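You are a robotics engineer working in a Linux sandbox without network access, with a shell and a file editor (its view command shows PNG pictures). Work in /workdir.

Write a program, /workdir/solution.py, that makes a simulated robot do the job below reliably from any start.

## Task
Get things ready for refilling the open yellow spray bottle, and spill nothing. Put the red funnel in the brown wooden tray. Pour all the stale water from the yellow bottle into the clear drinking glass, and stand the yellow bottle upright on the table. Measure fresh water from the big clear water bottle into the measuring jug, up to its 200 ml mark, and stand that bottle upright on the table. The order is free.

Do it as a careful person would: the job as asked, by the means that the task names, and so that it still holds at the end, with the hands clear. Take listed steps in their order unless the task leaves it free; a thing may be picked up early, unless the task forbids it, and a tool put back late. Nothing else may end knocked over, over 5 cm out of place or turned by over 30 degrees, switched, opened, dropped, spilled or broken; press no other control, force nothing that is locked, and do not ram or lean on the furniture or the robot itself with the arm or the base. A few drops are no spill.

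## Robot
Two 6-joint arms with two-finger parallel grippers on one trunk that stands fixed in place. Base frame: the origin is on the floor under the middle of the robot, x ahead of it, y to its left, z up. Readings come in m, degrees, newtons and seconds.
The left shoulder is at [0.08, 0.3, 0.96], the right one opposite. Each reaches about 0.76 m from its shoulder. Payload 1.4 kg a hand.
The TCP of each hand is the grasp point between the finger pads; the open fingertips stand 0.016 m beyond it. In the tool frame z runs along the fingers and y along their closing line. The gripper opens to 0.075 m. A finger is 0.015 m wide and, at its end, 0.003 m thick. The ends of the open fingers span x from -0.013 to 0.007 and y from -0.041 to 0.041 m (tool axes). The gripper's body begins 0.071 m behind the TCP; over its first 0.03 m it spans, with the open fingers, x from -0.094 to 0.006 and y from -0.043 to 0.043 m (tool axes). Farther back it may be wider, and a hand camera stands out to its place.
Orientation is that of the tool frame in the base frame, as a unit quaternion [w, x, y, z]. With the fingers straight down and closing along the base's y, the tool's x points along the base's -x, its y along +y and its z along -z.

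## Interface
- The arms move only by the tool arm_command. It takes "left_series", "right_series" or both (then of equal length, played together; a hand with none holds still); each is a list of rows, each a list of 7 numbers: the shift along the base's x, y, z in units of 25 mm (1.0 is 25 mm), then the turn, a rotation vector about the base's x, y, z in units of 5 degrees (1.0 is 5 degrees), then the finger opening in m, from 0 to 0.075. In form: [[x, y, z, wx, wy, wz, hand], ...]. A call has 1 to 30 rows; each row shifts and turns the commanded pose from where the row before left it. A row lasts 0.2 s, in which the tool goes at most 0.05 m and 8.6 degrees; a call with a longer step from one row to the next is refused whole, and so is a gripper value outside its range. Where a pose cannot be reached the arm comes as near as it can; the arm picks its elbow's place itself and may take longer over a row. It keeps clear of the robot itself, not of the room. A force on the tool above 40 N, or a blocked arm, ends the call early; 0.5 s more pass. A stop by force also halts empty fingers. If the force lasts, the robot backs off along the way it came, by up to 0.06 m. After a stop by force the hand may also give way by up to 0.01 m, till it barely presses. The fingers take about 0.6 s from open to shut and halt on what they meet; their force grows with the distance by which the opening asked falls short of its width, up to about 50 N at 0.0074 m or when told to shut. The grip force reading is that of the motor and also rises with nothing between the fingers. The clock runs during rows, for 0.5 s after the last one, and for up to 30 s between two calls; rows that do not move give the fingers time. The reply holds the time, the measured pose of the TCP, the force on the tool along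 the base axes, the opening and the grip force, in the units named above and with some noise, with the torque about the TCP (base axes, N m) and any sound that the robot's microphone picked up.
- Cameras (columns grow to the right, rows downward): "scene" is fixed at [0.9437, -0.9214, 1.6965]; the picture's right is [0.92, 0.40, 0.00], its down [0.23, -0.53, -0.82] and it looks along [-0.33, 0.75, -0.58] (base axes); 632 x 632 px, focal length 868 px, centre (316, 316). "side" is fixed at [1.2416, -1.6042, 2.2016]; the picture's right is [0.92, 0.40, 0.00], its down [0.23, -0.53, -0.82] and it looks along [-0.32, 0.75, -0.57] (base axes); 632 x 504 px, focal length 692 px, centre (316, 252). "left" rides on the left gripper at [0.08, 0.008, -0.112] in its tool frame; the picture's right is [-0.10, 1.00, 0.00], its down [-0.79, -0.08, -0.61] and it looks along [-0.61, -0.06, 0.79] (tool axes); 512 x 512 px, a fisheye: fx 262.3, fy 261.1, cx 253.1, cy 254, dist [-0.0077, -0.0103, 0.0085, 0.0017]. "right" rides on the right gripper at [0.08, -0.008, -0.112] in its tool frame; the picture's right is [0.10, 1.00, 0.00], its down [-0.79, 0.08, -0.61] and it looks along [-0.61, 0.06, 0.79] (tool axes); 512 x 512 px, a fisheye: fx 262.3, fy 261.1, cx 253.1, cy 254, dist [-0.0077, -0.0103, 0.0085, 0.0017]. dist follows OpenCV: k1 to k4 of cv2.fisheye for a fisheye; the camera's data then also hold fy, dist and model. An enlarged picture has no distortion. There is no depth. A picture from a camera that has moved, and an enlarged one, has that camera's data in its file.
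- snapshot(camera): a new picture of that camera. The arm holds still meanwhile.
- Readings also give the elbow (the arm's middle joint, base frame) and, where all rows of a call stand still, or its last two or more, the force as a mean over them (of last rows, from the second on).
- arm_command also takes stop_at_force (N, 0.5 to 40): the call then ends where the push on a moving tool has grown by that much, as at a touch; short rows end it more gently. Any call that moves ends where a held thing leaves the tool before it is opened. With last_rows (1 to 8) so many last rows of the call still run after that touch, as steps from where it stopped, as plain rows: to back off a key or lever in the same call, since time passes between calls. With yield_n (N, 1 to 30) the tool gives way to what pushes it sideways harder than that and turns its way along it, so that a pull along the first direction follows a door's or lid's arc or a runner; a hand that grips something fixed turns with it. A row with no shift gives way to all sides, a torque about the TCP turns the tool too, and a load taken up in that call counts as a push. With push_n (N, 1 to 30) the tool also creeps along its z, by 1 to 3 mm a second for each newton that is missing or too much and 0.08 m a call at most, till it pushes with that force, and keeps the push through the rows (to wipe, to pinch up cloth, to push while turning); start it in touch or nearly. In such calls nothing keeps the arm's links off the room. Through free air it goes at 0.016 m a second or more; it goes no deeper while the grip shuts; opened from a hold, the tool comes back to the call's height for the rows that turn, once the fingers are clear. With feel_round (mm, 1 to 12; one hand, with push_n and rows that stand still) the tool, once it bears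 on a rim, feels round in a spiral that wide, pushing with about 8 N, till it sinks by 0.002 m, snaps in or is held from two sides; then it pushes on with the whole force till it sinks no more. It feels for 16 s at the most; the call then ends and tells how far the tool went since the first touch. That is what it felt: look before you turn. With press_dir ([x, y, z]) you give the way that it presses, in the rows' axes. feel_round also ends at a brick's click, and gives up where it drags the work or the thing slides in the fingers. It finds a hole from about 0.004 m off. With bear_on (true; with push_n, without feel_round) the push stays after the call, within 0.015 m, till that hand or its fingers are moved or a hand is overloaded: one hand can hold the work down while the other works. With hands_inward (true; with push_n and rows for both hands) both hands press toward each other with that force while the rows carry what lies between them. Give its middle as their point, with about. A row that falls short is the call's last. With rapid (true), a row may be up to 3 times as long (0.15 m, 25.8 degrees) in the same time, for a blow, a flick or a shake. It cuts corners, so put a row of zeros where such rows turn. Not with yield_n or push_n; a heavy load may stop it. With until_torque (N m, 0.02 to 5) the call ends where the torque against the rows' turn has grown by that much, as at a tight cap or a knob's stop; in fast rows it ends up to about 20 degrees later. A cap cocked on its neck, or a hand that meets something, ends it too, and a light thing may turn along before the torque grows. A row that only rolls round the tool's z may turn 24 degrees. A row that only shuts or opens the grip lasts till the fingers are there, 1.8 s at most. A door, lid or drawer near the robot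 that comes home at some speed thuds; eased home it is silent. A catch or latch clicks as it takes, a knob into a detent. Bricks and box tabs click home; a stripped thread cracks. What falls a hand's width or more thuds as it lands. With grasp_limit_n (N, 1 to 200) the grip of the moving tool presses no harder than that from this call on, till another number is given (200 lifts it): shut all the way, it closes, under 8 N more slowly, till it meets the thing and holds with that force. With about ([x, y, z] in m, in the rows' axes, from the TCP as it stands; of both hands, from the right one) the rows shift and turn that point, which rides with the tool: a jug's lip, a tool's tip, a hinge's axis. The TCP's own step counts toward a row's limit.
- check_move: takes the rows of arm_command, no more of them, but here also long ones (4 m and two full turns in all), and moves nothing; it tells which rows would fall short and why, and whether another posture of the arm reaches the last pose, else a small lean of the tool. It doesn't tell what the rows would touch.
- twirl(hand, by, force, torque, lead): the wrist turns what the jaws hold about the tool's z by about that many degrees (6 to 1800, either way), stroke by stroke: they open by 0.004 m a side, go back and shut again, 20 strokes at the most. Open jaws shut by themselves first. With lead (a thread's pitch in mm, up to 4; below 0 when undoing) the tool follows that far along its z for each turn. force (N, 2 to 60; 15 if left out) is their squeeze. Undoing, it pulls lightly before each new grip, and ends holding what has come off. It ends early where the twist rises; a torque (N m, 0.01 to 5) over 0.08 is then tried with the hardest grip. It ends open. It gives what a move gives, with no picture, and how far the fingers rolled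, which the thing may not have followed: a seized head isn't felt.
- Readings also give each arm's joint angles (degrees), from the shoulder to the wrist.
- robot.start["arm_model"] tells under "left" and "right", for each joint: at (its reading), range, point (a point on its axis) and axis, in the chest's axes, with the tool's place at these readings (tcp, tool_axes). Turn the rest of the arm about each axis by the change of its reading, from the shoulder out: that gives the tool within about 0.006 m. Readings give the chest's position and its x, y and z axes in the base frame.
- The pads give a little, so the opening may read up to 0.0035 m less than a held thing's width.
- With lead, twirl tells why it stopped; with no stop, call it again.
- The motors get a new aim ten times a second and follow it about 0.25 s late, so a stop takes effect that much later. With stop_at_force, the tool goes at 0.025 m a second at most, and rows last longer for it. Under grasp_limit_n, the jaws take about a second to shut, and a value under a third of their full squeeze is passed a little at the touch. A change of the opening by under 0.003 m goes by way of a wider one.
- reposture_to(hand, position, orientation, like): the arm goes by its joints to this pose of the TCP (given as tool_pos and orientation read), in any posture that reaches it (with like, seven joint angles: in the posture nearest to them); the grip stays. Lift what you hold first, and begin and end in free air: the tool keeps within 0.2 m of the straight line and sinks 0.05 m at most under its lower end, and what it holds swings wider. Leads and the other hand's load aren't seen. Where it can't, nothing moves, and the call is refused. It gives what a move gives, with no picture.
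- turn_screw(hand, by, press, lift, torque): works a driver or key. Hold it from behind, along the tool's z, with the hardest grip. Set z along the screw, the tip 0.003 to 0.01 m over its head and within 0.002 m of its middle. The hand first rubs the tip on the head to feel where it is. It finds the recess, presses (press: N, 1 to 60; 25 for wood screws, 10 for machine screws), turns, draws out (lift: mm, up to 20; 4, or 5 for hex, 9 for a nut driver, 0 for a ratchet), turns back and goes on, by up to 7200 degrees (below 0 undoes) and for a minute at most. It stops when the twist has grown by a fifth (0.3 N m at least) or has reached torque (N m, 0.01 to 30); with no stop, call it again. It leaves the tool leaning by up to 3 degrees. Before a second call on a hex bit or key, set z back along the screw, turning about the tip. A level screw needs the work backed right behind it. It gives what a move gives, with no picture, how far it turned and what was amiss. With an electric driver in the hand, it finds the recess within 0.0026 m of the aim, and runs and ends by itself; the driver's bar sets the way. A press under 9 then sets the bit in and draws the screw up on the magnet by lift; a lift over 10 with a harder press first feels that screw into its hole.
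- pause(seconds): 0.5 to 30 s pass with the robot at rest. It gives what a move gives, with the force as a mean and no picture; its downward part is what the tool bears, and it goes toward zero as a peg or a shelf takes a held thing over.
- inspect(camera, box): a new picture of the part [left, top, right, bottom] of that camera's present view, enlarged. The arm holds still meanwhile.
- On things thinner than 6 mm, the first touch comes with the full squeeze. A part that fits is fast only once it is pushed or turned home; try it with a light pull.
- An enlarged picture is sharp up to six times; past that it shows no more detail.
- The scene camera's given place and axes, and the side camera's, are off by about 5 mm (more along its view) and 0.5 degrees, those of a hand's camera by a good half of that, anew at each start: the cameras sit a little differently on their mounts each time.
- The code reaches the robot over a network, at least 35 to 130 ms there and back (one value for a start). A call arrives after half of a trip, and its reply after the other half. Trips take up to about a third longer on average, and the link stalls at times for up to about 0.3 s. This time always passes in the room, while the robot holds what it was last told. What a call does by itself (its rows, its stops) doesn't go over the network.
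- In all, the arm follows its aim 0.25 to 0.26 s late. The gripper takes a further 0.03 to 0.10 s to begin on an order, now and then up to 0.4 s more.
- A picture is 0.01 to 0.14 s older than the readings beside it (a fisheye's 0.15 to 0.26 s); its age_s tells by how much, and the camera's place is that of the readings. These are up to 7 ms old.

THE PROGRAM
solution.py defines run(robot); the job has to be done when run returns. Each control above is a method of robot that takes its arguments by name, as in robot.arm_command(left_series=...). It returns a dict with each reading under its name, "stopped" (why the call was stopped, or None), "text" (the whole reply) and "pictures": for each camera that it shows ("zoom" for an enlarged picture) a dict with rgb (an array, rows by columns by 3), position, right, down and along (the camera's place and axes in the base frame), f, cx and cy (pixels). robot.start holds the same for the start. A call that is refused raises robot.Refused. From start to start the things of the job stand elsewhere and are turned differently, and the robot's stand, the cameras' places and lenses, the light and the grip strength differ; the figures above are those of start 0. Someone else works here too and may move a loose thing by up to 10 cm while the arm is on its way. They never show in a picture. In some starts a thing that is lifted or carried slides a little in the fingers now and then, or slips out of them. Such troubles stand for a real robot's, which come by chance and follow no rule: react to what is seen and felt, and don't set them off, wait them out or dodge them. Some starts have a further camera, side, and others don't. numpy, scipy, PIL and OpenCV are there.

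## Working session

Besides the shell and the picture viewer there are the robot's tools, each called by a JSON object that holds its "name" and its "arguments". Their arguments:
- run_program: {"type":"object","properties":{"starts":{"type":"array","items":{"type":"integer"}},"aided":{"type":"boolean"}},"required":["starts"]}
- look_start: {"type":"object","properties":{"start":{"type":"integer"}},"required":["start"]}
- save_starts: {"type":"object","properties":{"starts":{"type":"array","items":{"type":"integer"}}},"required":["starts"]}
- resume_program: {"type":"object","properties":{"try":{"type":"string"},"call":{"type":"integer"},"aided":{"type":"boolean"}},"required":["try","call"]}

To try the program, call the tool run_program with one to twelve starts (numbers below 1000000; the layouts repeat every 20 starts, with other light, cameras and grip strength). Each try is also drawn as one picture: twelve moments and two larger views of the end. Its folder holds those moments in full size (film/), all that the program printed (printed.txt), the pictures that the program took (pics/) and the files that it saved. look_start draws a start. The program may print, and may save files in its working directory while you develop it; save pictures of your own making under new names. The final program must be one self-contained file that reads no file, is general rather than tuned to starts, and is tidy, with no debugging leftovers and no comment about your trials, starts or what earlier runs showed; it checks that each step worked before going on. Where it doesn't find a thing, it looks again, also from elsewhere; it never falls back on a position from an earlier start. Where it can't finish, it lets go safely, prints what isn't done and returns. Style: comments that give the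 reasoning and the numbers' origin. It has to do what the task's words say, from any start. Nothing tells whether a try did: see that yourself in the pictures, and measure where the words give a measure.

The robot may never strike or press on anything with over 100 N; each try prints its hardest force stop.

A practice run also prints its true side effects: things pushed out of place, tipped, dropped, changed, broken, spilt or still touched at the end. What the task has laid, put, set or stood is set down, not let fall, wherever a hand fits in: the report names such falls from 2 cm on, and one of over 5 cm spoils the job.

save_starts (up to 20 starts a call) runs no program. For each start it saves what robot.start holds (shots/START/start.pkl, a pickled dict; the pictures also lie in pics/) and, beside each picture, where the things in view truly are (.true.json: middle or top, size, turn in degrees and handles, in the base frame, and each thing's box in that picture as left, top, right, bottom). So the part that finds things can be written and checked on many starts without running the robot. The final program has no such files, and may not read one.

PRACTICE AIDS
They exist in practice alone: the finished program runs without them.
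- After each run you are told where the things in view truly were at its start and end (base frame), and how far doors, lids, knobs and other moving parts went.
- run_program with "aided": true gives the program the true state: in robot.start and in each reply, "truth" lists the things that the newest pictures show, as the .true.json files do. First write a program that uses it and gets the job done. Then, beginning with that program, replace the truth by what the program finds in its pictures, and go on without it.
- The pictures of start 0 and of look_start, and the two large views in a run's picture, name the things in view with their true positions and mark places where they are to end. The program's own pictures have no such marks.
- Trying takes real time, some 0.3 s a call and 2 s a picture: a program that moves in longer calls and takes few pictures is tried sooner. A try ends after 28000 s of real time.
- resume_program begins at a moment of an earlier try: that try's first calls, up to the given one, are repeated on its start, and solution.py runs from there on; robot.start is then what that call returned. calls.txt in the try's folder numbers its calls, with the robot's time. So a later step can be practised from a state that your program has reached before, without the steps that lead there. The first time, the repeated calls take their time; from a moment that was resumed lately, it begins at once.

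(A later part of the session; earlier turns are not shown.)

```bash
cd /workdir; cat src/p6*.py
```

```text
# ---------------------------------------------------------------------------
# Finding the things, and keeping track of them and of the hands.
# ---------------------------------------------------------------------------

BEAM = Thing("beam", (0, 0, 0))
LOOSE = ("funnel", "yellow bottle", "big bottle", "jug", "glass", "tray")
WORKSPACE = (0.55, 0.03, TABLE), (0.37, 0.55)  # middle and half size of what the arms can reach
COLOURED = ("funnel", "yellow bottle")
CAMERA_SLACK = [0.004] * 3 + [0.005] * 3  # of the room's cameras, from the task's figures
# Beliefs: an outline laid at random meets edges along a fifth to two fifths of its length.
SURE, LIKELY, ABSENT = 0.6, 0.48, 0.36
# The stances that are searched. A fallen funnel rests on its rim and its spout, or leans on something.
UPRIGHT = [Pose((0, 0, 0))]
TURNED = [Pose((0, 0, 0), about(2, yaw)) for yaw in AZIMUTHS[:24]]
LYING = [Pose(UP * 0.04 * np.sin(tilt), about(2, yaw) @ about(1, tilt)) for yaw in AZIMUTHS[::2] for tilt in rad([90, 118])]


def standing_slack(thing, shift):
    """A thing on the table may shift and, where that shows, turn."""
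    if thing.fallen:
        return [shift] * 3 + [20 * shift] * 3
    return [shift, shift, 0, 0, 0, 10 * shift * (thing.name in ("tray", "jug"))]


def coloured(views, thing):
    """How much of the funnel's inside looks red, or of the yellow bottle's yellow; None for other things."""
    if thing.name not in COLOURED:
        return None
    heights = np.linspace(0.005, 0.03, 6) if thing.name == "funnel" else np.linspace(0.03, 0.12, 8)
    points = thing.carry((UP * heights[:, None] + heading(rad([0, 90, 180, 270]))[:, None] * 0.012).reshape(-1, 3))
    total = count = 0
    for view in views:
        _, yellowness, redness = view.sample(points[None])[0].T
        good = (redness - 0.4) / 0.3 if thing.name == "funnel" else (yellowness - 3 * redness - 0.3) / 0.35
        seen = view.sees(points, thing)
        total, count = total + np.clip(good, 0, 1) @ seen, count + seen.sum()
    return total / (count + 2)


def belief(views, thing):
    """How sure it is that the thing is in this pose (0 to 1), and how much of it the best view shows."""
    rating, share = agreement(views, thing)
    colour = coloured(views, thing)
    return (rating if colour is None else min((rating + colour) / 2, rating + 0.2)), share


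def confirmed(views, thing):
    """Whether any view shows the thing plainly in this pose."""
    return any(sure > SURE and share > 0.35 for sure, share in (belief([view], thing) for view in views))


def hindrances(room, thing, arms):
    """The spheres that may hide a thing: those of these arms and of the other things."""
    return joined([*arms, *(other.balls() for other in room.standing() if other.name not in (thing.name, "tray"))])


def turn_jug(views, jug):
    """Turn the jug to where its spout and handle fit best."""
    options = [Thing("jug", jug.p, about(2, yaw)) for yaw in rad(np.arange(0, 360, 10))]
    return max(options, key=lambda option: agreement(views, option, 0.0015)[0])


class Eyes:
    def __init__(self, robot, arms, room):
        self.robot, self.arms, self.room = robot, arms, room
        self.fixed = {name: camera_pose(picture) for name, picture in robot.start["pictures"].items() if name not in SIGN}

    def screens(self, camera):
        """What is opaque: the arms, but for the parts round a hand camera's own eye, and the coloured things."""
        screens = {}
        for side, arm in self.arms.items():
            centres, radii = arm.balls()
            k = np.r_[0:CAMERA.start, FINGERS] if side == camera else np.r_[0:FINGERS.stop]
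            screens[side] = centres[k], radii[k]
        for thing in [*self.room.standing(), *(arm.held for arm in self.arms.values() if arm.load is not None)]:
            if thing.name in COLOURED:
                screens[thing.name] = thing.balls()
        return screens

    def look(self, name):
        picture = self.robot.snapshot(camera=name)["pictures"][name]
        if name in self.fixed:
            return View(name, picture, self.fixed[name], self.screens(name))
        arm = self.arms[name]
        view = View(name, picture, arm.tool @ arm.mount, self.screens(name))
        self.locate_hand(arm, view)
        return view

    def enlarge(self, view, centre, half):
        """A new, enlarged picture of a place that the view shows, from the same camera."""
        square = np.array(list(itertools.product((-half, half), (-half, half), [0]))) @ view.camera.R.T
        corners, size = view.project(centre + square), view.channels.shape[1::-1]
        box = np.r_[np.maximum(corners.min(0), 0), np.minimum(corners.max(0), size)]
        picture = self.robot.inspect(camera=view.name, box=box.round().astype(int).tolist())["pictures"]["zoom"]
        return View(view.name, picture, view.camera, self.screens(view.name))

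    def close_ups(self, views, thing):
        """Enlarged pictures of a thing from those of the room's cameras that see it."""
        middle, half = thing.p + thing.R[:, 2] * thing.shape.height / 2, max(0.55 * thing.shape.height, 0.11)
        return [self.enlarge(view, middle, half) for view in views
                if view.name in self.fixed and thing.name != "tray" and view.sees(middle, thing)]

    def locate_hand(self, arm, view):
        """Correct the arm's model by its camera's picture of the known things.

        If these are not near where the model has them, all that was learnt is put in doubt. The wider
        the search, the more things have to bear out what it finds.
        """
        things, expected = [BEAM, *self.room.standing()], arm.tool @ arm.mount
        for doubt in (arm.doubt, arm.doubt + arm.first_doubt):
            slack, trials = arm.slack(arm.mount, arm.posture, doubt), []
            spread = deg(np.sqrt(np.trace(slack[3:, 3:]) / 3))
            for guess in [0.0, *(aims(view, things, slack) if spread > 0.3 else [])]:
                firmness = fit([(view, thing) for thing in things], {view.camera: slack}, 0.008, guess)
                ratings, shares = np.transpose([view.agreement(thing) for thing in things])
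                trials.append(((ratings - ABSENT) @ shares, shares @ (ratings > LIKELY), copy.copy(view.camera), firmness))
                view.camera.put(expected)
            _, borne_out, camera, firmness = max(trials, key=lambda trial: trial[0])
            if borne_out > np.interp(spread, (0.7, 2), (0.25, 1.3)):
                arm.doubt = doubt
                arm.learn(camera, firmness)
                view.camera.put(camera)
                view.screens = self.screens(view.name)
                return
            if shares.sum() < 1.5:
                return

    def locate_load(self, arm, views):
        """Find how the held thing lies in the fingers; it may have slid down in them, or swung between their pads."""
        expected, options = arm.held, []
        slid = [expected.shifted(-UP * way) for way in (0.012, 0.025, 0.04, 0.055)]
        swung = [arm.tool @ Pose((0, 0, 0), about(1, angle)) @ arm.load for angle in rad([5, -5, 10, -10, 16, -16, 24, -24])]
        for guess in [expected, *slid, *swung]:
            held = expected.at(guess)
            fit([(view, held) for view in views], {held: [0.005] * 3 + [0.05] * 3}, 0.01)
            options.append((belief(views, held)[0] - 0.05 * (guess is not expected), held))
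        sure, held = max(options, key=lambda option: option[0])
        if sure > ABSENT:
            arm.load = held.at(arm.tool.inv() @ held)
        return sure

    def search(self, views, name, centre, half):
        """The best pose of a thing within a rectangle, with its belief."""
        best, best_belief = None, 0
        others = [thing for thing in self.room.things.values() if thing.name not in (name, "tray")]
        may_lie = name == "funnel" and name in self.room.dropped
        for stances in [TURNED if name == "tray" else UPRIGHT] + [LYING] * may_lie:
            for thing in candidates(views, name, centre, half, stances, 5):
                if name == "jug":
                    thing = turn_jug(views, thing)
                if name == "funnel":
                    thing.p[2] += self.room.under(thing.p)[2] - centre[2]
                fit([(view, thing) for view in views], {thing: standing_slack(thing, 0.01)}, 0.008)
                taken = name != "tray" and any(norm((other.p - thing.p)[:2]) < 0.06 for other in others)
                sure, share = belief(views, thing)
                if not taken and share > 0.25 and sure > best_belief + 0.05 * thing.fallen:
                    best, best_belief = thing, sure
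            if best_belief > SURE + 0.1:
                break
        return best, best_belief

    def enter(self, views, thing):
        """Take a thing that was just found into the room, as exactly as close-ups tell."""
        views = views + self.close_ups(views, thing)
        if thing.name == "jug":
            thing = turn_jug(views, thing)
        fit([(view, thing) for view in views], {thing: standing_slack(thing, 0.005)}, 0.004)
        self.room.things[thing.name] = thing

    def absent(self, views, thing):
        """Whether the views show a thing's place without it; the clear plastic things blur what is behind them."""
        veils = hindrances(self.room, thing, [arm.held.balls() for arm in self.arms.values() if arm.load is not None])
        views = [view for view in views if in_sight(view.camera.p, thing.contour(view.camera.p)[0], *veils).mean() > 0.7]
        sure, share = belief(views, thing) if views else (0, 0)
        return sure < ABSENT and share > 0.5

    def changes(self, views, things):
        """The new pose, by name, of each of these things that has moved; None for one that is gone."""
        changes = {}
        for thing in things:
            centre = self.room.under(thing.p) if thing.name == "funnel" else thing.p
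            found, sure = self.search(views, thing.name, centre, (0.13, 0.13))
            if sure > max(LIKELY, belief(views, thing)[0] + 0.1) and norm(found.p - thing.p) > 0.005:
                changes[thing.name] = found
            elif self.absent(views, thing):
                changes[thing.name] = None
        return changes

    def look_round(self):
        return [self.look(name) for name in [*self.fixed, *SIGN]]

    def review(self, *cameras):
        """Check that the things stand where they did, through these cameras and as many more as it takes."""
        views = [self.look(name) for name in cameras]
        spare = [name for name in [*self.fixed, *SIGN] if name not in cameras]
        doubtful = self.room.standing()
        while True:
            doubtful = [thing for thing in doubtful if not confirmed(views, thing)]
            if not doubtful or not spare:
                break
            views.append(self.look(spare.pop(0)))
        changes = self.changes(views, doubtful)
        if changes:  # a thing that was seen on the move has to be measured again at rest
            self.robot.pause(seconds=1.5)
            views = self.look_round()
            changes = self.changes(views, doubtful)
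        for name, found in changes.items():
            if found is None:
                self.room.missing.add(name)
            else:
                self.enter(views, found)
        if changes:
            raise Moved(f"the {' and the '.join(changes)} did not stay in place")
        return views

    def survey(self):
        """Calibrate the cameras and find the things; both arms are parked."""
        views = [self.look(name) for name in self.fixed]
        for view in views:
            guess = aims(view, [BEAM], np.diag(np.square(CAMERA_SLACK)))[0]
            fit([(view, BEAM)], {view.camera: CAMERA_SLACK}, 0.005, guess)
        for name in LOOSE:
            found, sure = self.search(views, name, *WORKSPACE)
            if sure > LIKELY:
                self.room.things[name] = found
        things = list(self.room.things.values())
        pairs = [(view, thing) for view in views for thing in [BEAM, *things]]
        pairs += [(closer, thing) for thing in things for closer in self.close_ups(views, thing)]
        if "jug" in self.room.things:
            jug = self.room.things["jug"]
            jug.put(turn_jug([view for view, thing in pairs if thing is jug], jug))
        fit(pairs, {**{view.camera: CAMERA_SLACK for view in views},
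                    **{thing: standing_slack(thing, 0.005) for thing in things}}, 0.004)
        for arm in self.arms.values():
            own = View(arm.side, self.robot.snapshot(camera=arm.side)["pictures"][arm.side], arm.mount, {})
            fit([(own, Thing("fingers", (0, 0, 0)))], {arm.mount: [0.003] * 6}, 0.005)
            views.append(View(arm.side, own.lens, arm.tool @ arm.mount, self.screens(arm.side)))
            self.locate_hand(arm, views[-1])
        for thing in things:  # what the other cameras don't bear out was a mistake
            if belief(views, thing)[0] < LIKELY:
                del self.room.things[thing.name]
        self.room.missing = set(LOOSE) - set(self.room.things)
        return views

    def seek(self, views):
        """Search the whole table for the things that are missing."""
        for name in sorted(self.room.missing, key=LOOSE.index):
            found, sure = self.search(views, name, *WORKSPACE)
            if sure > LIKELY:
                self.enter(views, found)
                self.room.missing.remove(name)

    def map_table(self, views):
        """Mark the wall, and as clutter the patches that differ in hue from the table in every view."""
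        tray = self.room.things["tray"]
        back = tray.R[:, 1] * np.sign(tray.R[0, 1])
        self.room.wall = back, back @ tray.p + 0.19
        cells = np.dstack([*(MAP_CORNER[:, None, None] + (np.indices(MAP_SIZE) + 0.5) * CELL), np.full(MAP_SIZE, TABLE + 0.01)])
        centres, radii = joined([thing.balls() for thing in self.room.things.values() if thing is not tray])
        bare = from_box((cells - tray.p) @ tray.R, (0, 0, 0), (0.16, 0.11, 1)) > 0.06
        odd, shown = bare.copy(), np.zeros(MAP_SIZE, int)
        for view in views:
            seen = bare & view.sees(cells) & in_sight(view.camera.p, cells, centres, radii + 0.02)
            near = seen & (norm(cells - tray.p + 0.25 * back, axis=-1) < 0.3)
            if near.any():
                hue = view.sample(cells)[..., 1:]
                odd &= ~seen | (norm(hue - np.median(hue[near], 0), axis=-1) > 0.22)
                shown += seen
        odd = cv2.morphologyEx(np.uint8(odd & (shown > 0)), cv2.MORPH_OPEN, np.ones((3, 3)))
        _, patches, stats, _ = cv2.connectedComponentsWithStats(odd)
        clutter = (patches > 0) & (stats[patches, cv2.CC_STAT_AREA] < 400)  # a larger patch is the floor
        self.room.open_table = np.minimum(cv2.distanceTransform(np.uint8(~clutter), cv2.DIST_L2, 5) * CELL, 1)
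```

```bash
cd /workdir; cat src/p8*.py
```

```text
# ---------------------------------------------------------------------------
# The job.
# ---------------------------------------------------------------------------

TASKS = {
    "funnel": "putting the funnel in the tray",
    "yellow bottle": "emptying the yellow bottle into the glass and standing it up",
    "big bottle": "measuring 200 ml into the jug and standing the big bottle up",
}
LEG = 0.22  # of a way, after which the things are looked at again
WANTED = millilitres(MARK)
FULL = WANTED - 3  # ml; the last 0.4 mm under the mark are within the width of its line
# The big bottle is a third full: its water reaches the lip when it lies about level. From there each degree
# lets out 55 ml more (its 27 by 7.5 cm surface, tipped about the lip), over some seconds.
BRINK, ML_PER_DEGREE = rad(86), 55
DASH, DASH_PER_DEGREE = 15, 12  # ml: the most that a dash is to bring, and how much more a degree makes it


class Job:
    def __init__(self, robot):
        self.robot = robot
        self.arms = {side: Arm(robot, side) for side in SIGN}
        self.room = Room()
        self.eyes = Eyes(robot, self.arms, self.room)
        self.homes = {}  # where each thing was picked up
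        self.wetted, self.poured = set(), set()  # the bottles whose pouring has begun, and is complete
        self.stood = set()  # the things that were last set down by a hand, not dropped
        self.amount = 0  # ml in the jug
        self.mishaps = {side: [] for side in SIGN}  # the postures in which something went wrong

    # Getting about

    def rise(self, arm):
        """Go straight up out of the things, leaning the hand only as far as its wrist asks."""
        tool, leans = arm.tool, rad(np.arange(60))
        turns = turn(np.cross(heading(arm.posture[0]), UP) * leans[:, None]) @ tool.R
        path = []
        for z in np.arange(tool.p[2] + 0.02, 1.16, 0.02):
            options = arm.solve(Pose(np.tile([*tool.p[:2], z], (len(leans), 1)), turns))
            path.append(options[np.argmax(options[:, 3] < rad(82))])
        if path:
            arm.play(np.array(path))

    def way(self, arm, goal):
        self.room.arms = {side: each.balls() for side, each in self.arms.items()}
        pour = POURS.get(arm.load and arm.load.name)
        most_tilt = max(pour.tilts[0], arm.held.tilt()) + rad(4) if pour else np.pi
        task = self.room, arm, arm.posture, goal, max(arm.width, arm.opening), arm.load, most_tilt
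        if arm.weight > HEAVY:  # the pads' friction holds about 0.2 N m, which the big bottle asks at a twist of 0.35
            most_twist = max(0.2, twist(arm.forward(np.array([arm.posture, goal])), arm.load).max() + 0.03)
            return route(*task, most_twist) or route(*task)
        return route(*task)

    def go(self, arm, *goals):
        """Travel to the first of these postures to which a way is free; returns its number.

        The things are looked at after each leg, and the hand's true pose is found before the last one.
        """
        for number, goal in enumerate(goals):
            path = self.way(arm, goal)
            if path is not None:
                break
        else:
            raise Trouble(f"no free way for the {arm.side} arm")
        stops = [q for a, b in zip(path, path[1:]) for q in np.linspace(a, b, int(travel(a, b) / LEG) + 2)[1:]]
        before = ([path[0]] + stops)[-2]
        tight = self.room.gap(arm, goal, arm.width, arm.load) < 0.05
        if tight and travel(before, goal) > 0.1:
            stops.insert(-1, goal + (before - goal) * 0.06 / travel(before, goal))
        arm.trim = arm.trim / 2
        for q in stops[:-1]:
            arm.step(q, pace=1 if arm.load is None else 0.7)
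            unsure = arm.blur(goal) > 0.006 or tight and q is stops[-2]
            self.eyes.review(*([arm.side] if unsure else []))
        arm.step(goal, pace=0.7)
        return number

    def dread(self, arm, path):
        """What speaks against a path: that it comes near postures in which something went wrong before."""
        return sum(0.3 * np.exp(-travel(path, q).min() / 0.05) for q in self.mishaps[arm.side])

    def choose(self, arm, ways, begin, haste=0.15):
        """Go to the best of these ways that can be reached, at its posture number begin; returns it."""
        ways = sorted(ways, key=lambda way: self.dread(arm, way.q) + haste * travel(arm.posture, way.q[begin]) - way.value)
        return ways[self.go(arm, *(way.q[begin] for way in ways[:4]))]

    def park(self, arm):
        if travel(arm.posture, PARK[arm.side]) > 0.08:
            self.go(arm, PARK[arm.side])

    def persist(self, action, *args):
        """Do something, and plan it anew whenever a thing turns out to have been moved."""
        for _ in range(5):
            try:
                return action(*args)
            except Moved as news:
                print(f"Planning anew: {news}.")
                self.find_missing()
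        raise Trouble("the things do not stay in place")

    def find_missing(self):
        """Look for things that are not where they were, also with a free hand from other places."""
        lookouts = [(arm, PARK[side] + rad(change) * [SIGN[side], 1, 1, 1, SIGN[side], SIGN[side]])
                    for change in ([0] * 6, [-40, 10, -10, 5, 0, -45], [25, 15, -20, 5, -5, -45])
                    for side, arm in self.arms.items() if arm.load is None]
        for arm, posture in lookouts:
            if not self.room.missing:
                return
            for q in (self.way(arm, posture) or [])[1:]:
                arm.glide(q, pace=0.7, rest=1)
            self.eyes.seek(self.eyes.look_round())

    # Taking and putting down

    def take(self, name):
        """Pick a thing up in a way that suits its use; returns the arm."""
        if self.room.missing & {name, POURS[name].into if name in POURS else "tray"}:
            raise Trouble("not all that it takes was found")
        ways = sorted(plans(self.room, self.arms, name), key=lambda plan: self.dread(plan.arm, plan.q) - plan.value)
        if not ways:
            raise Trouble(f"neither arm can take and use the {name}")
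        ways = [plan for plan in ways if plan.arm is ways[0].arm][:4]
        arm, grip = ways[0].arm, GRIPS[name]
        self.park(self.arms[OTHER[arm.side]])
        arm.opening = grip.opening
        plan = ways[self.go(arm, *(plan.q[3] for plan in ways))]
        thing = self.room.things[name]
        goal = plan.pose @ plan.load.inv()
        way = way_in(name, goal) * grip.standoff
        try:
            for share in (1, 0.5, 0):
                self.sight(arm, thing)
                if share < 1:
                    arm.settle(arm.reach(goal.shifted(-way * (share + 0.5))), 0.003)
                arm.slide(goal.shifted(-way * share))
            self.sight(arm, thing)
            arm.settle(arm.reach(goal), 0.002)
            arm.grip(0)
            if abs(arm.width - grip.width) > 0.009:
                raise Trouble(f"the fingers did not close on the {name}")
        except Trouble:
            arm.grip(grip.opening)
            arm.slide(goal.shifted(-way))
            raise
        arm.load, self.homes[name] = thing.at(arm.tool.inv() @ plan.pose), plan.pose
        arm.weight = grip.weight - (POURS[name].water if name in self.poured else 0)
        arm.firm = arm.width - grip.play
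        del self.room.things[name]
        self.stood.discard(name)
        try:
            arm.step(arm.reach(goal.shifted(UP * 0.02)), 0.3)
            arm.step(plan.q[-1])
        except Slid:
            self.persist(self.inspect_load, arm)
            self.release(arm, plan.pose)
            raise
        return arm

    def sight(self, arm, thing):
        """Find the hand's true pose, and make sure that the thing before it has stayed in place."""
        if not confirmed([self.eyes.look(arm.side)], thing):
            self.eyes.review()
        if arm.blur(arm.posture) > 0.005:
            raise Trouble(f"the {arm.side} hand's camera does not tell where it is")

    def inspect_load(self, arm):
        """Look over the things, the hand and what it holds with every camera; returns the views."""
        views = self.eyes.review(*self.eyes.fixed, *SIGN)
        self.eyes.locate_load(arm, views + self.eyes.close_ups(views, arm.held))
        return views

    def put(self, arm):
        """Set the held thing down where it belongs, or else on the table; if it slides, wherever is nearest."""
        name, room = arm.load.name, self.room
        self.park(self.arms[OTHER[arm.side]])
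        room.arms = {side: each.balls() for side, each in self.arms.items()}
        ways = tray_places(room, arm, arm.load) if name == "funnel" and "tray" not in room.missing else []
        if not ways or not arm.firm:
            ways += table_places(room, arm, arm.load, self.homes[name])
        place = self.choose(arm, ways, -1, haste=0.15 if arm.firm else 2).pose
        arm.firm = None  # from here on, down is the nearest way
        self.inspect_load(arm)
        self.release(arm, place)

    def release(self, arm, place):
        """Lower the load onto a place under it, open the fingers and draw them back the way they came."""
        name, grip = arm.load.name, GRIPS[arm.load.name]
        goal = place @ arm.load.inv()
        arm.slide(goal.shifted(UP * 0.02))
        arm.lower(goal)
        arm.weight, arm.trim = 0, np.zeros(6)
        arm.glide(arm.posture, 0.3, rest=1)  # hand the weight over, or the arm would spring up as it lets go
        thing, arm.load = arm.held, None
        self.room.things[name] = thing = thing.at(Pose(self.room.under(thing.p)))
        self.stood.add(name)
        arm.grip(grip.opening)
        goal = goal.shifted((thing.p - place.p) * [1, 1, 0])
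        self.eyes.look(arm.side)
        arm.settle(arm.reach(goal), 0.003)
        arm.slide(goal.shifted(-way_in(name, goal) * grip.standoff))
        views = [self.eyes.look(camera) for camera in [arm.side, *self.eyes.fixed]]
        fit([(view, thing) for view in views], {thing: standing_slack(thing, 0.01)}, 0.012)

    # Pouring

    def pour(self, arm):
        """Bring the bottle over its vessel with the other hand watching, pour, and tip it back."""
        name, watcher = arm.load.name, self.arms[OTHER[arm.side]]
        pour = POURS[name]
        vessel = self.room.things[pour.into]
        self.park(watcher)
        self.room.arms = {watcher.side: watcher.balls()}
        way = self.choose(arm, pours(self.room, arm, arm.load), 0)

        def lean(tilt):
            return arm.reach(pour_path(arm.load, vessel, *way.style, np.array([tilt])))[0]

        self.inspect_load(arm)
        pouring = [body(arm, q, arm.width, arm.load) for q in way.q]
        self.go(watcher, *watch_posts(self.room, watcher, vessel, pouring)[:4])
        try:
            for tilt in np.linspace(pour.tilts[0], BRINK - rad(3), 4):
                arm.step(lean(tilt), 0.4)
            views = [view for view in self.inspect_load(arm) if view.name != arm.side]
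            if not confirmed(views + self.eyes.close_ups(views, vessel), vessel) and belief(views, vessel)[0] < LIKELY:
                raise Trouble(f"the {vessel.name} can't be seen under the bottle")
            arm.settle(lean(BRINK - rad(2)), 0.003)
            gauge = Gauge(self.eyes, views, vessel, pouring[-2], name not in self.wetted)
            self.wetted.add(name)
            (self.empty if name == "yellow bottle" else self.measure)(arm, lean, gauge)
            self.poured.add(name)
            arm.weight -= pour.water
        finally:
            for tilt in pour.tilts[::-1]:
                if arm.load is not None and tilt < arm.held.tilt() - rad(3):
                    arm.glide(lean(tilt), 0.7)

    def empty(self, arm, lean, gauge):
        """Tip the bottle slowly till its shoulder slopes down, and wait till the glass fills no more."""
        most = POURS[arm.load.name].tilts[-1]
        for tilt in np.linspace(rad(91), most, 10):
            arm.step(lean(tilt), 0.2)
        level = None
        for _ in range(4):
            self.robot.pause(seconds=2)
            before, level = level, gauge.read(2)
            if None not in (before, level) and abs(level - before) < 0.001 and arm.held.tilt() > most - rad(6):
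                return
        raise Trouble("the water was not seen to come to rest in the glass")

    def measure(self, arm, lean, gauge):
        """Tip the bottle bit by bit till water shows in the jug, and top that up to the mark."""
        for tilt in np.arange(BRINK, POURS[arm.load.name].tilts[-1], rad(0.4)):
            arm.glide(lean(tilt), 0.5)
            self.robot.pause(seconds=1)  # the first 70 ml don't show, so they get time to run
            if gauge.read(2) is not None and self.top_up(arm, lean, gauge, tilt):
                return
        raise Trouble("no water is seen in the jug")

    def top_up(self, arm, lean, gauge, tilt):
        """Add water in dashes up to the mark; returns False if there is still too little of it to be read.

        Waves blur the level, so it is read at rest, with the bottle tipped back.
        """
        for dashes in range(40):
            arm.glide(lean(tilt - rad(7)))
            self.robot.pause(seconds=3)
            level = gauge.read()
            if level and millilitres(level) > FULL:  # the reading that ends the pouring has to be borne out
                level = gauge.read()
            if level is None:
                if self.amount > WANTED / 2:
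                    raise Trouble("the water in the jug can't be seen any more")
                return False
            gained, self.amount = millilitres(level) - self.amount, millilitres(level)
            if self.amount > FULL:
                return True
            # The wrist's friction can double a dash, and none can be taken back: so aim at half of what is missing.
            aim = min((WANTED - self.amount) / 2, DASH)
            change = np.clip((aim - gained) / DASH_PER_DEGREE + gained / ML_PER_DEGREE, -2, 0.5) if dashes else -2
            tilt = min(tilt + rad(change), POURS[arm.load.name].tilts[-1])
            arm.glide(lean(tilt))
        raise Trouble("the water in the jug stays under the mark")

    # The whole

    def prepare(self):
        for arm in self.arms.values():
            self.rise(arm)
        for side, arm in self.arms.items():
            arm.glide(PARK[side], rest=2)
        views = self.eyes.survey()
        self.eyes.seek(views)
        self.find_missing()
        if "tray" in self.room.things:
            self.eyes.map_table(views)

    def done(self, name):
        thing = self.room.things.get(name)
        if name not in self.stood or name in self.room.missing or thing.fallen:
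            return False
        return name in self.poured if name in POURS else self.room.in_tray(thing.p)

    def holding(self):
        return [arm for arm in self.arms.values() if arm.load is not None]

    def do(self, name):
        for arm in self.holding():
            self.persist(self.put, arm)
        arm = self.persist(self.take, name)
        self.persist(self.inspect_load, arm)
        if name in POURS and name not in self.poured:
            self.persist(self.pour, arm)
        self.persist(self.put, arm)

    def clear_hands(self):
        """Set down whatever is held, park both arms, and look how things stand."""
        for arm in self.holding():
            self.persist(self.put, arm)
        for arm in self.arms.values():
            self.persist(self.park, arm)
        self.find_missing()
        self.persist(self.eyes.review)

    def lose(self, arm, thing):
        """After a drop: the thing is somewhere below, perhaps between the fingers, so these back off."""
        grip, tool = GRIPS[thing.name], arm.tool
        back = arm.solve(tool.shifted(-way_in(thing.name, tool) * grip.standoff))
        free = self.room.gap(arm, back, grip.opening) > 0.01
        self.room.things[thing.name] = thing.at(Pose(self.room.under(thing.p)))
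        self.room.missing.add(thing.name)
        self.room.dropped.add(thing.name)
        arm.trim = np.zeros(6)
        arm.grip(grip.opening)
        if free:
            arm.slide(arm.forward(back))

    def give_up(self, arm):
        """The last resort: stand the load right where it hangs, if the table is free there."""
        held = arm.held
        place = Pose(self.room.under(held.p), about(2, np.arctan2(held.R[1, 0], held.R[0, 0])))
        if not np.isfinite(landings(self.room, arm, arm.load, place.p[None], place.R[None])[0]).any():
            raise Trouble(f"there is no place for the {held.name}, so it is safest in the hand")
        self.release(arm, place)

    def attempt(self, action, *args):
        """Do something, and tell whether it worked."""
        try:
            action(*args)
            return True
        except Dropped as trouble:
            print(f"Trouble: {trouble}.")
            self.attempt(self.lose, trouble.arm, trouble.thing)
        except Slid as trouble:
            print(f"Trouble: {trouble}.")
        except Exception as trouble:  # whatever it was, the hands still have to be cleared
            print(f"Trouble: {trouble}.")
            for side, arm in self.arms.items():
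                self.mishaps[side].append(arm.posture)
        return False

    def work(self):
        """Go through what is left to do, several times if need be, and report."""
        for _ in range(5):
            for name in TASKS:
                if not self.done(name) and not self.attempt(self.do, name):
                    self.attempt(self.clear_hands)
            self.attempt(self.clear_hands)
            if all(map(self.done, TASKS)):
                break
        for arm in self.holding():
            self.attempt(self.give_up, arm)
        for name, task in TASKS.items():
            print(f"{'Done' if self.done(name) else 'Not done'}: {task}.")
        print(f"The jug holds about {self.amount:.0f} ml.")


def run(robot):
    job = Job(robot)
    job.attempt(job.prepare)
    job.work()
```

```bash
cd /workdir; cat src/p7*.py src/p4*.py
```

```text
# ---------------------------------------------------------------------------
# Reading a level: the waterline is a circle on the inner wall, at the same height all round.
# ---------------------------------------------------------------------------

WALL = 0.0024  # thickness of the jug's and the glass's walls, and of the jug's floor
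MARK = 0.0294  # height of the jug's 200 ml mark
# The levels that are tried; lower down, the ring of the foot gets in the way.
LEVELS = {"jug": np.arange(0.012, 0.055, 0.0002), "glass": np.arange(0.016, 0.07, 0.0002)}


def millilitres(level):
    return 1e6 * np.pi * (SHAPES["jug"].radius((level + WALL) / 2) - WALL) ** 2 * (level - WALL)


def waterline(vessel, eye, levels):
    """Points on the inner wall at each level: the side nearer the eye, then the far side."""
    toward = np.arctan2(*(eye - vessel.p)[1::-1])
    spokes, levels = heading(toward + rad(np.r_[-64:65:2, 116:245:2])), np.reshape(levels, (-1, 1, 1))
    return vessel.p + spokes * (vessel.shape.radius(levels) - WALL) + UP * levels, spokes


def outlook(eye, vessel, screens):
    """How well a level can be read from there: the share in sight, less from steep above."""
    dip = np.arcsin(unit(eye - vessel.p)[2])
    return in_sight(eye, waterline(vessel, eye, MARK)[0][0], *screens).mean() * np.interp(dip, rad([45, 72]), (1, 0))


def watch_posts(room, watcher, vessel, pouring):
    """Postures from which the idle hand sees the vessel while the other pours, best first."""
    azimuth, dip, away, roll = combinations(AZIMUTHS[::2], rad([28, 36, 44]), (0.3, 0.38, 0.46), rad([-50, 0, 50]))
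    R = pointing(azimuth, dip + rad(6)) @ about(2, roll)
    eyes = vessel.p + UP * MARK - pointing(azimuth, dip)[..., 2] * away[:, None]
    q = np.vstack([watcher.posture, watcher.solve(Pose(eyes - R @ watcher.mount.p, R))])
    room = room.copy()
    room.arms = {OTHER[watcher.side]: joined(pouring)}
    q = q[(room.gap(watcher, q) > 0.045) & (leeway(q) > rad(6)) | (np.arange(len(q)) == 0)]
    screens, value = hindrances(room, vessel, pouring[-2:]), []
    for posture in q:
        camera = watcher.forward(posture) @ watcher.mount
        centres, radii = body(watcher, posture)
        own = centres[np.r_[0:CAMERA.start, FINGERS]], radii[np.r_[0:CAMERA.start, FINGERS]]
        framed = unit(vessel.p - camera.p) @ camera.R[:, 2] > 0.6
        value.append(framed * outlook(camera.p, vessel, joined([screens, own])) - 0.5 * travel(posture, watcher.posture))
    return q[np.argsort(value)[::-1]]


class Gauge:
    """Reads the level in a vessel through the cameras that see it best; the watching hand has to stay where it is."""

    def __init__(self, eyes, views, vessel, pouring, empty):
        self.eyes, self.vessel, self.levels = eyes, vessel, LEVELS[vessel.name]
        self.screens = hindrances(eyes.room, vessel, [pouring])
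        rated = [(outlook(view.camera.p, vessel, joined([*view.screens.values(), self.screens])), view)
                 for view in views if view.frames(vessel.p)]
        rated.sort(key=lambda pair: -pair[0])
        self.views = [view for rating, view in rated if rating > 0.2]
        if not self.views:
            raise Trouble(f"no camera sees into the {vessel.name}")
        # Whatever looks like a waterline in the empty vessel is none.
        self.blanks = [np.maximum(self.evidence(view), 0) if empty else 0 for view in self.views]

    def evidence(self, view):
        """For each level, how clearly a new picture shows a waterline there; chance gives about 1.

        Above the line the picture is yellower; it is darker on the near wall and brighter on the far one.
        """
        vessel = self.vessel
        closer = self.eyes.enlarge(view, vessel.p + UP * 0.45 * vessel.shape.height, 0.7 * vessel.shape.height)
        closer.screens["clear things"] = self.screens
        # A waiting arm creeps by some millimetres, as the pictures' data tell; the vessel's outline gives the rest.
        closer.camera = view.camera @ camera_pose(view.lens).inv() @ camera_pose(closer.lens)
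        fit([(closer, vessel)], {closer.camera: [0.003] * 3 + [0.01] * 3}, 0.007 if view.name in SIGN else 0.004)
        rating, share = closer.agreement(vessel)
        if rating < ABSENT / 2 and share > 0.1:
            raise Moved(f"the {vessel.name} is gone from under the bottle")
        points, spokes = waterline(vessel, closer.camera.p, self.levels)
        across = facing(points, np.cross(UP, spokes), closer.camera.p, UP) * max(0.0007, 1.5 * closer.pixel(vessel.p))
        brighter, yellower, redder = np.moveaxis(closer.sample(points + across) - closer.sample(points - across), -1, 0)
        votes = np.tanh((np.repeat([-1, 1], len(spokes) // 2) * brighter + yellower) / 0.05)
        seen = closer.sees(points[len(points) // 2])
        return (votes * seen * (np.abs(redder) < 0.1)).sum(1) / np.sqrt(seen.sum() + 1)  # the scale is printed in red

    def read(self, cameras=4):
        """The level, or None if no waterline shows."""
        used = [self.evidence(view) - blank for view, blank in zip(self.views[:cameras], self.blanks)]
        total = np.sum(used, 0) / np.sqrt(len(used))
        best = total.argmax()
        weight = np.maximum(total - 0.6 * total[best], 0) * (np.abs(self.levels - self.levels[best]) < 0.003)
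        return weight @ self.levels / weight.sum() if total[best] > 2.3 else None


# ---------------------------------------------------------------------------
# Seeing: the known outlines are laid over the pictures and drawn onto their edges.
# ---------------------------------------------------------------------------

# Pictures are used as log brightness, yellowness and redness. The last two ignore shadows,
# and on the pine table a clear thing shows as a patch of little yellowness.
CHANNEL_WEIGHT = np.float32([1, 2, 1.5])
TINTS = {"funnel": (0, 0, 2.5), "yellow bottle": (0, 2.5, -2.5), "glass": (0, -5, 0), "jug": (0, -5, 0),
         "big bottle": (0, -5, 0), "tray": (0, 0, 5), "beam": (-2, 0, 0), "fingers": (-2, 0, 0)}


def camera_pose(picture):
    u, _, vt = np.linalg.svd(np.array([picture["right"], picture["down"], picture["along"]]).T)
    return Pose(picture["position"], u @ vt)


class View:
    """A picture, the pose of its camera, and by name the spheres of what may hide things in it."""

    def __init__(self, name, picture, camera, screens):
        self.name, self.lens, self.camera, self.screens = name, picture, camera, screens
        self.fisheye = picture.get("model") == "fisheye"
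        log = np.log(cv2.GaussianBlur(picture["rgb"].astype(np.float32), (0, 0), 0.8) + 12)
        red, green, blue = log[..., 0], log[..., 1], log[..., 2]
        self.channels = np.dstack([log.mean(2), (red + green) / 2 - blue, red - green])
        self.maps = {}

    def project(self, points):
        d, lens = (points - self.camera.p) @ self.camera.R, self.lens
        if self.fisheye:
            r = np.hypot(d[..., :1], d[..., 1:2]) + 1e-12
            angle = np.arctan2(r, d[..., 2:])
            scale = angle * np.polyval([*lens["dist"][::-1], 1], angle**2) / r
        else:
            scale = 1 / np.maximum(d[..., 2:], 1e-3)
        return d[..., :2] * scale * (lens["f"], lens.get("fy", lens["f"])) + (lens["cx"], lens["cy"])

    def sample(self, points):
        u = self.project(points).astype(np.float32)
        return cv2.remap(self.channels, u[..., 0], u[..., 1], cv2.INTER_LINEAR, borderMode=cv2.BORDER_REPLICATE)

    def frames(self, points):
        """Which points lie in the picture (a fisheye's round picture ends 62 degrees off its axis)."""
        u, size = self.project(points), self.channels.shape[1::-1]
        return ((u > 3) & (u < np.subtract(size, 4))).all(-1) & (unit(points - self.camera.p) @ self.camera.R[:, 2] > 0.47)

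    def sees(self, points, thing=None):
        """Which points, of this thing if any, are in the picture and not hidden."""
        screens = [spheres for name, spheres in self.screens.items() if thing is None or name != thing.name]
        return self.frames(points) & in_sight(self.camera.p, points, *joined(screens))

    def pixel(self, points):
        """The size of a pixel at these points."""
        sight = points - self.camera.p
        slant = 1 if self.fisheye else np.abs(unit(sight) @ self.camera.R[:, 2]) ** 1.5
        return norm(sight, axis=-1) / self.lens["f"] * slant

    def edges(self, thing, reach):
        """For each visible point of the outline, the offsets and strengths of the edges near it."""
        points, normals, kinds = thing.contour(self.camera.p)
        seen = self.sees(points, thing)
        if seen.sum() < 6:
            return None
        points, normals, kinds = points[seen], normals[seen], kinds[seen]
        pixel = np.maximum(self.pixel(points), 0.0004)
        n = int(min(reach / np.median(pixel), 40)) + 4
        offsets = np.arange(-n, n + 1) * pixel[:, None]
        strip = self.sample(points[:, None] + offsets[..., None] * normals[:, None])
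        step, ridge = np.zeros_like(strip), np.zeros(strip.shape[:2])
        step[:, 1:-1] = strip[:, :-2] - strip[:, 2:]
        edge = norm(step * CHANNEL_WEIGHT, axis=-1) + 0.4 * np.clip(step @ TINTS[thing.name], -0.3, 0.6)
        w, white = int(np.clip(round(0.002 / np.median(pixel)), 2, 4)), strip @ (1, -0.7, 0)
        before, after = white[:, :-2 * w], white[:, 2 * w:]
        ridge[:, w:-w] = 2 * white[:, w:-w] - np.maximum(before, after) - (before + after) / 2
        answer = np.maximum(np.where(kinds[:, None] == RIDGE, ridge, edge), 0)
        peak = np.zeros(answer.shape, bool)
        peak[:, 1:-1] = (answer[:, 1:-1] > answer[:, :-2]) & (answer[:, 1:-1] >= answer[:, 2:])
        rows, best = np.arange(len(points))[:, None], np.clip(np.argsort(-answer * peak, 1)[:, :6], 1, 2 * n - 1)
        a, b, c = (answer[rows, best + k] for k in (-1, 0, 1))
        offset = (best - n + np.clip((a - c) / (2 * (a - 2 * b + c) - 1e-9), -0.5, 0.5)) * pixel[:, None]
        strength = peak[rows, best] * b**2 / (b**2 + 0.12**2)
        return SimpleNamespace(points=points, normals=normals, pixel=pixel, offset=offset, strength=strength,
                               share=seen.mean())

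    def agreement(self, thing, tolerance=0.001):
        """The share of the visible outline that lies on edges, and the share that is visible."""
        e = self.edges(thing, 3 * tolerance)
        if e is None:
            return 0.0, 0.0
        near = np.exp(-0.5 * (e.offset / np.hypot(e.pixel, tolerance)[:, None]) ** 2)
        return (e.strength * near).max(1).mean(), e.share

    def blurred(self, blur):
        """Maps of the edges in eight directions, and the channels, spread by so many pixels."""
        if blur not in self.maps:
            smooth = cv2.GaussianBlur(self.channels, (0, 0), blur * 0.3) * CHANNEL_WEIGHT * max(1, blur / 2) / 4
            gx, gy = cv2.Sobel(smooth, -1, 1, 0), cv2.Sobel(smooth, -1, 0, 1)
            xx, yy, xy = (gx * gx).sum(2), (gy * gy).sum(2), (gx * gy).sum(2)
            disc = cv2.getStructuringElement(cv2.MORPH_ELLIPSE, (2 * round(blur * 0.7) + 1,) * 2)
            maps = []
            for a in np.arange(8) * np.pi / 4:
                e = np.maximum((xx - yy) * float(np.cos(a)) + 2 * xy * float(np.sin(a)) - 0.3 * (xx + yy), 0)
                maps.append(cv2.GaussianBlur(cv2.dilate(e / (e + 0.1**2), disc), (0, 0), blur / 2))
            self.maps[blur] = np.array(maps), cv2.GaussianBlur(self.channels, (0, 0), blur / 2)
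        return self.maps[blur]

    def evidence(self, name, points, normals, kinds, tolerance):
        """A coarse rating of many outlines at once (first axis), point by point."""
        pixel = np.median(self.pixel(points[len(points) // 2]))
        edges, channels = self.blurred(int(np.clip(round(tolerance / pixel), 1, 12)))
        u = self.project(points)
        out = self.project(points + normals * (0.003 + tolerance)) - u
        along = self.project(points + np.cross(normals, points - self.camera.p) * 0.001) - u
        direction = np.round(np.arctan2(along[..., 1], along[..., 0]) * 8 / np.pi + 4).astype(int) % 8

        def cell(v):
            v = np.clip(v + 0.5, 0, np.subtract(channels.shape[1::-1], 1)).astype(int)
            return v[..., 1], v[..., 0]

        tint, edge = channels @ np.float32(TINTS[name]), edges[(direction, *cell(u))]
        contrast = np.clip(tint[cell(u - out)] - tint[cell(u + out)], -0.5, 1)
        return np.where(kinds == RIDGE, edge, (edge + contrast) / 2)


def fit(pairs, slack, reach, guess=0.0):
    """Move the poses in slack so that the outlines of (view, thing) pairs come onto edges.

    slack gives each pose's six uncertainties (0 holds it fast), or their covariance; guess is a first step,
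    and reach how far off the outlines may be after it. Every point is drawn to all edges near it,
    ever more choosily. Returns the information matrix: how firmly the edges hold the poses.
    """
    poses = list(slack)
    prior = block_diag(*(np.diag(np.square(s)) if np.ndim(s) == 1 else s for s in slack.values()))
    moved, firmness = np.zeros(len(prior)), np.zeros_like(prior)

    def move(step):
        moved[:] += step
        for pose, part in zip(poses, step.reshape(-1, 6)):
            pose.nudge(part)

    move(moved + guess)
    for reach in np.maximum(reach / np.array([1, 2, 4]), 0.002):
        rows, found = [], []
        for view, thing in pairs:
            e = view.edges(thing, 1.5 * reach)
            if e is not None:
                signs = [(pose is thing) - (pose is view.camera) for pose in poses]
                rows.append(np.hstack([sign * np.c_[e.normals, np.cross(e.points - pose.p, e.normals)]
                                       for sign, pose in zip(signs, poses)]))
                found.append(e)
        if not rows:
            break
        J, step = np.vstack(rows), np.zeros(len(prior))
        pixel, offset, strength = (np.concatenate([getattr(e, k) for e in found]) for k in ("pixel", "offset", "strength"))
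        for spread in np.geomspace(0.6 * reach, max(0.12 * reach, 0.0004), 7):
            tolerance = np.hypot(spread, 0.8 * pixel)
            pull = strength * np.exp(-0.5 * ((offset - (J @ step)[:, None]) / tolerance[:, None]) ** 2)
            total = pull.sum(1) + 1e-9
            weight = total / (total + 0.2) / (2 * tolerance) ** 2
            firmness = J.T @ (J * weight[:, None])
            step = np.linalg.solve(prior @ firmness + np.eye(len(prior)),
                                   prior @ J.T @ (weight * (pull * offset).sum(1) / total) - moved)
        move(step)
    return firmness


def aims(view, things, slack):
    """The likeliest errors of the camera's pose, out of many that are drawn from the covariance slack."""
    eye, spread = view.camera.p, np.sqrt(np.trace(slack[3:, 3:]) / 3)
    draws = np.random.default_rng(0).normal(size=(int(np.clip(80000 * spread, 300, 4000)), 6)) * 1.4
    errors = draws @ np.linalg.cholesky(slack + 1e-12 * np.eye(6)).T
    turns, score, weight = turn(errors[:, 3:]), np.zeros(len(errors)), 1e-9
    for thing in things:
        points, normals, kinds = thing.contour(eye, 0.012)
        k = view.sees(points, thing)
        if k.sum() > 5:
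            shifted = eye + (points[k] - eye - errors[:, None, :3]) @ turns
            tolerance = 0.25 * spread * norm(points[k].mean(0) - eye)
            evidence = view.evidence(thing.name, shifted, normals[k] @ turns, kinds[k], tolerance)
            score += np.where(view.frames(shifted), evidence, 0.15).sum(1) / k.sum() ** 0.5
            weight += k.sum() ** 0.5
    score, found = score / weight - 0.001 * (draws**2).sum(1), []
    for _ in range(3):
        found.append(errors[score.argmax()])
        score[norm(errors[:, 3:] - found[-1][3:], axis=1) < 0.7 * spread] = -1
    return found


def agreement(views, thing, tolerance=0.001):
    """The views' agreement with a pose, weighed by how much each sees; and the most that one sees."""
    rating, share = np.array([view.agreement(thing, tolerance) for view in views]).T
    return (rating @ share + 0.03) / (share.sum() + 0.1), share.max()


def candidates(views, name, centre, half, stances, count):
    """The likeliest poses of a thing within a level rectangle; stances are the poses that it can have on a spot."""
    step = 0.016 if name == "tray" else 0.008
    axes = [np.arange(c - h, c + h, step) for c, h in zip(centre, half)]
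    places = np.dstack([*np.meshgrid(*axes, indexing="ij"), np.full([len(a) for a in axes], centre[2])])
    score = np.zeros((len(stances),) + places.shape[:2], np.float32)
    tiles = itertools.product(*(np.array_split(np.arange(len(a)), int(len(a) / 16) + 1) for a in axes))
    for (i, j), view in itertools.product(list(tiles), views):  # within a tile the outline hardly changes
        tile = places[np.ix_(i, j)].reshape(-1, 1, 3)
        middle = tile.mean((0, 1))
        for k, stance in enumerate(stances):
            points, normals, kinds = Thing(name, middle + stance.p, stance.R).contour(view.camera.p, max(step, 0.01))
            points = points + tile - middle
            seen = view.frames(points)
            if seen.any():
                e = view.evidence(name, points, normals, kinds, 0.6 * step)
                score[k][np.ix_(i, j)] += np.where(seen, e, 0.12).mean(1).reshape(len(i), len(j))
    best, found = score.max(0), []
    for _ in range(count):
        i, j = np.unravel_index(best.argmax(), best.shape)
        stance = stances[score[:, i, j].argmax()]
        found.append(Thing(name, places[i, j] + stance.p, stance.R))
        best[norm(places - places[i, j], axis=-1) < 3 * step] = -1
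    return found
```

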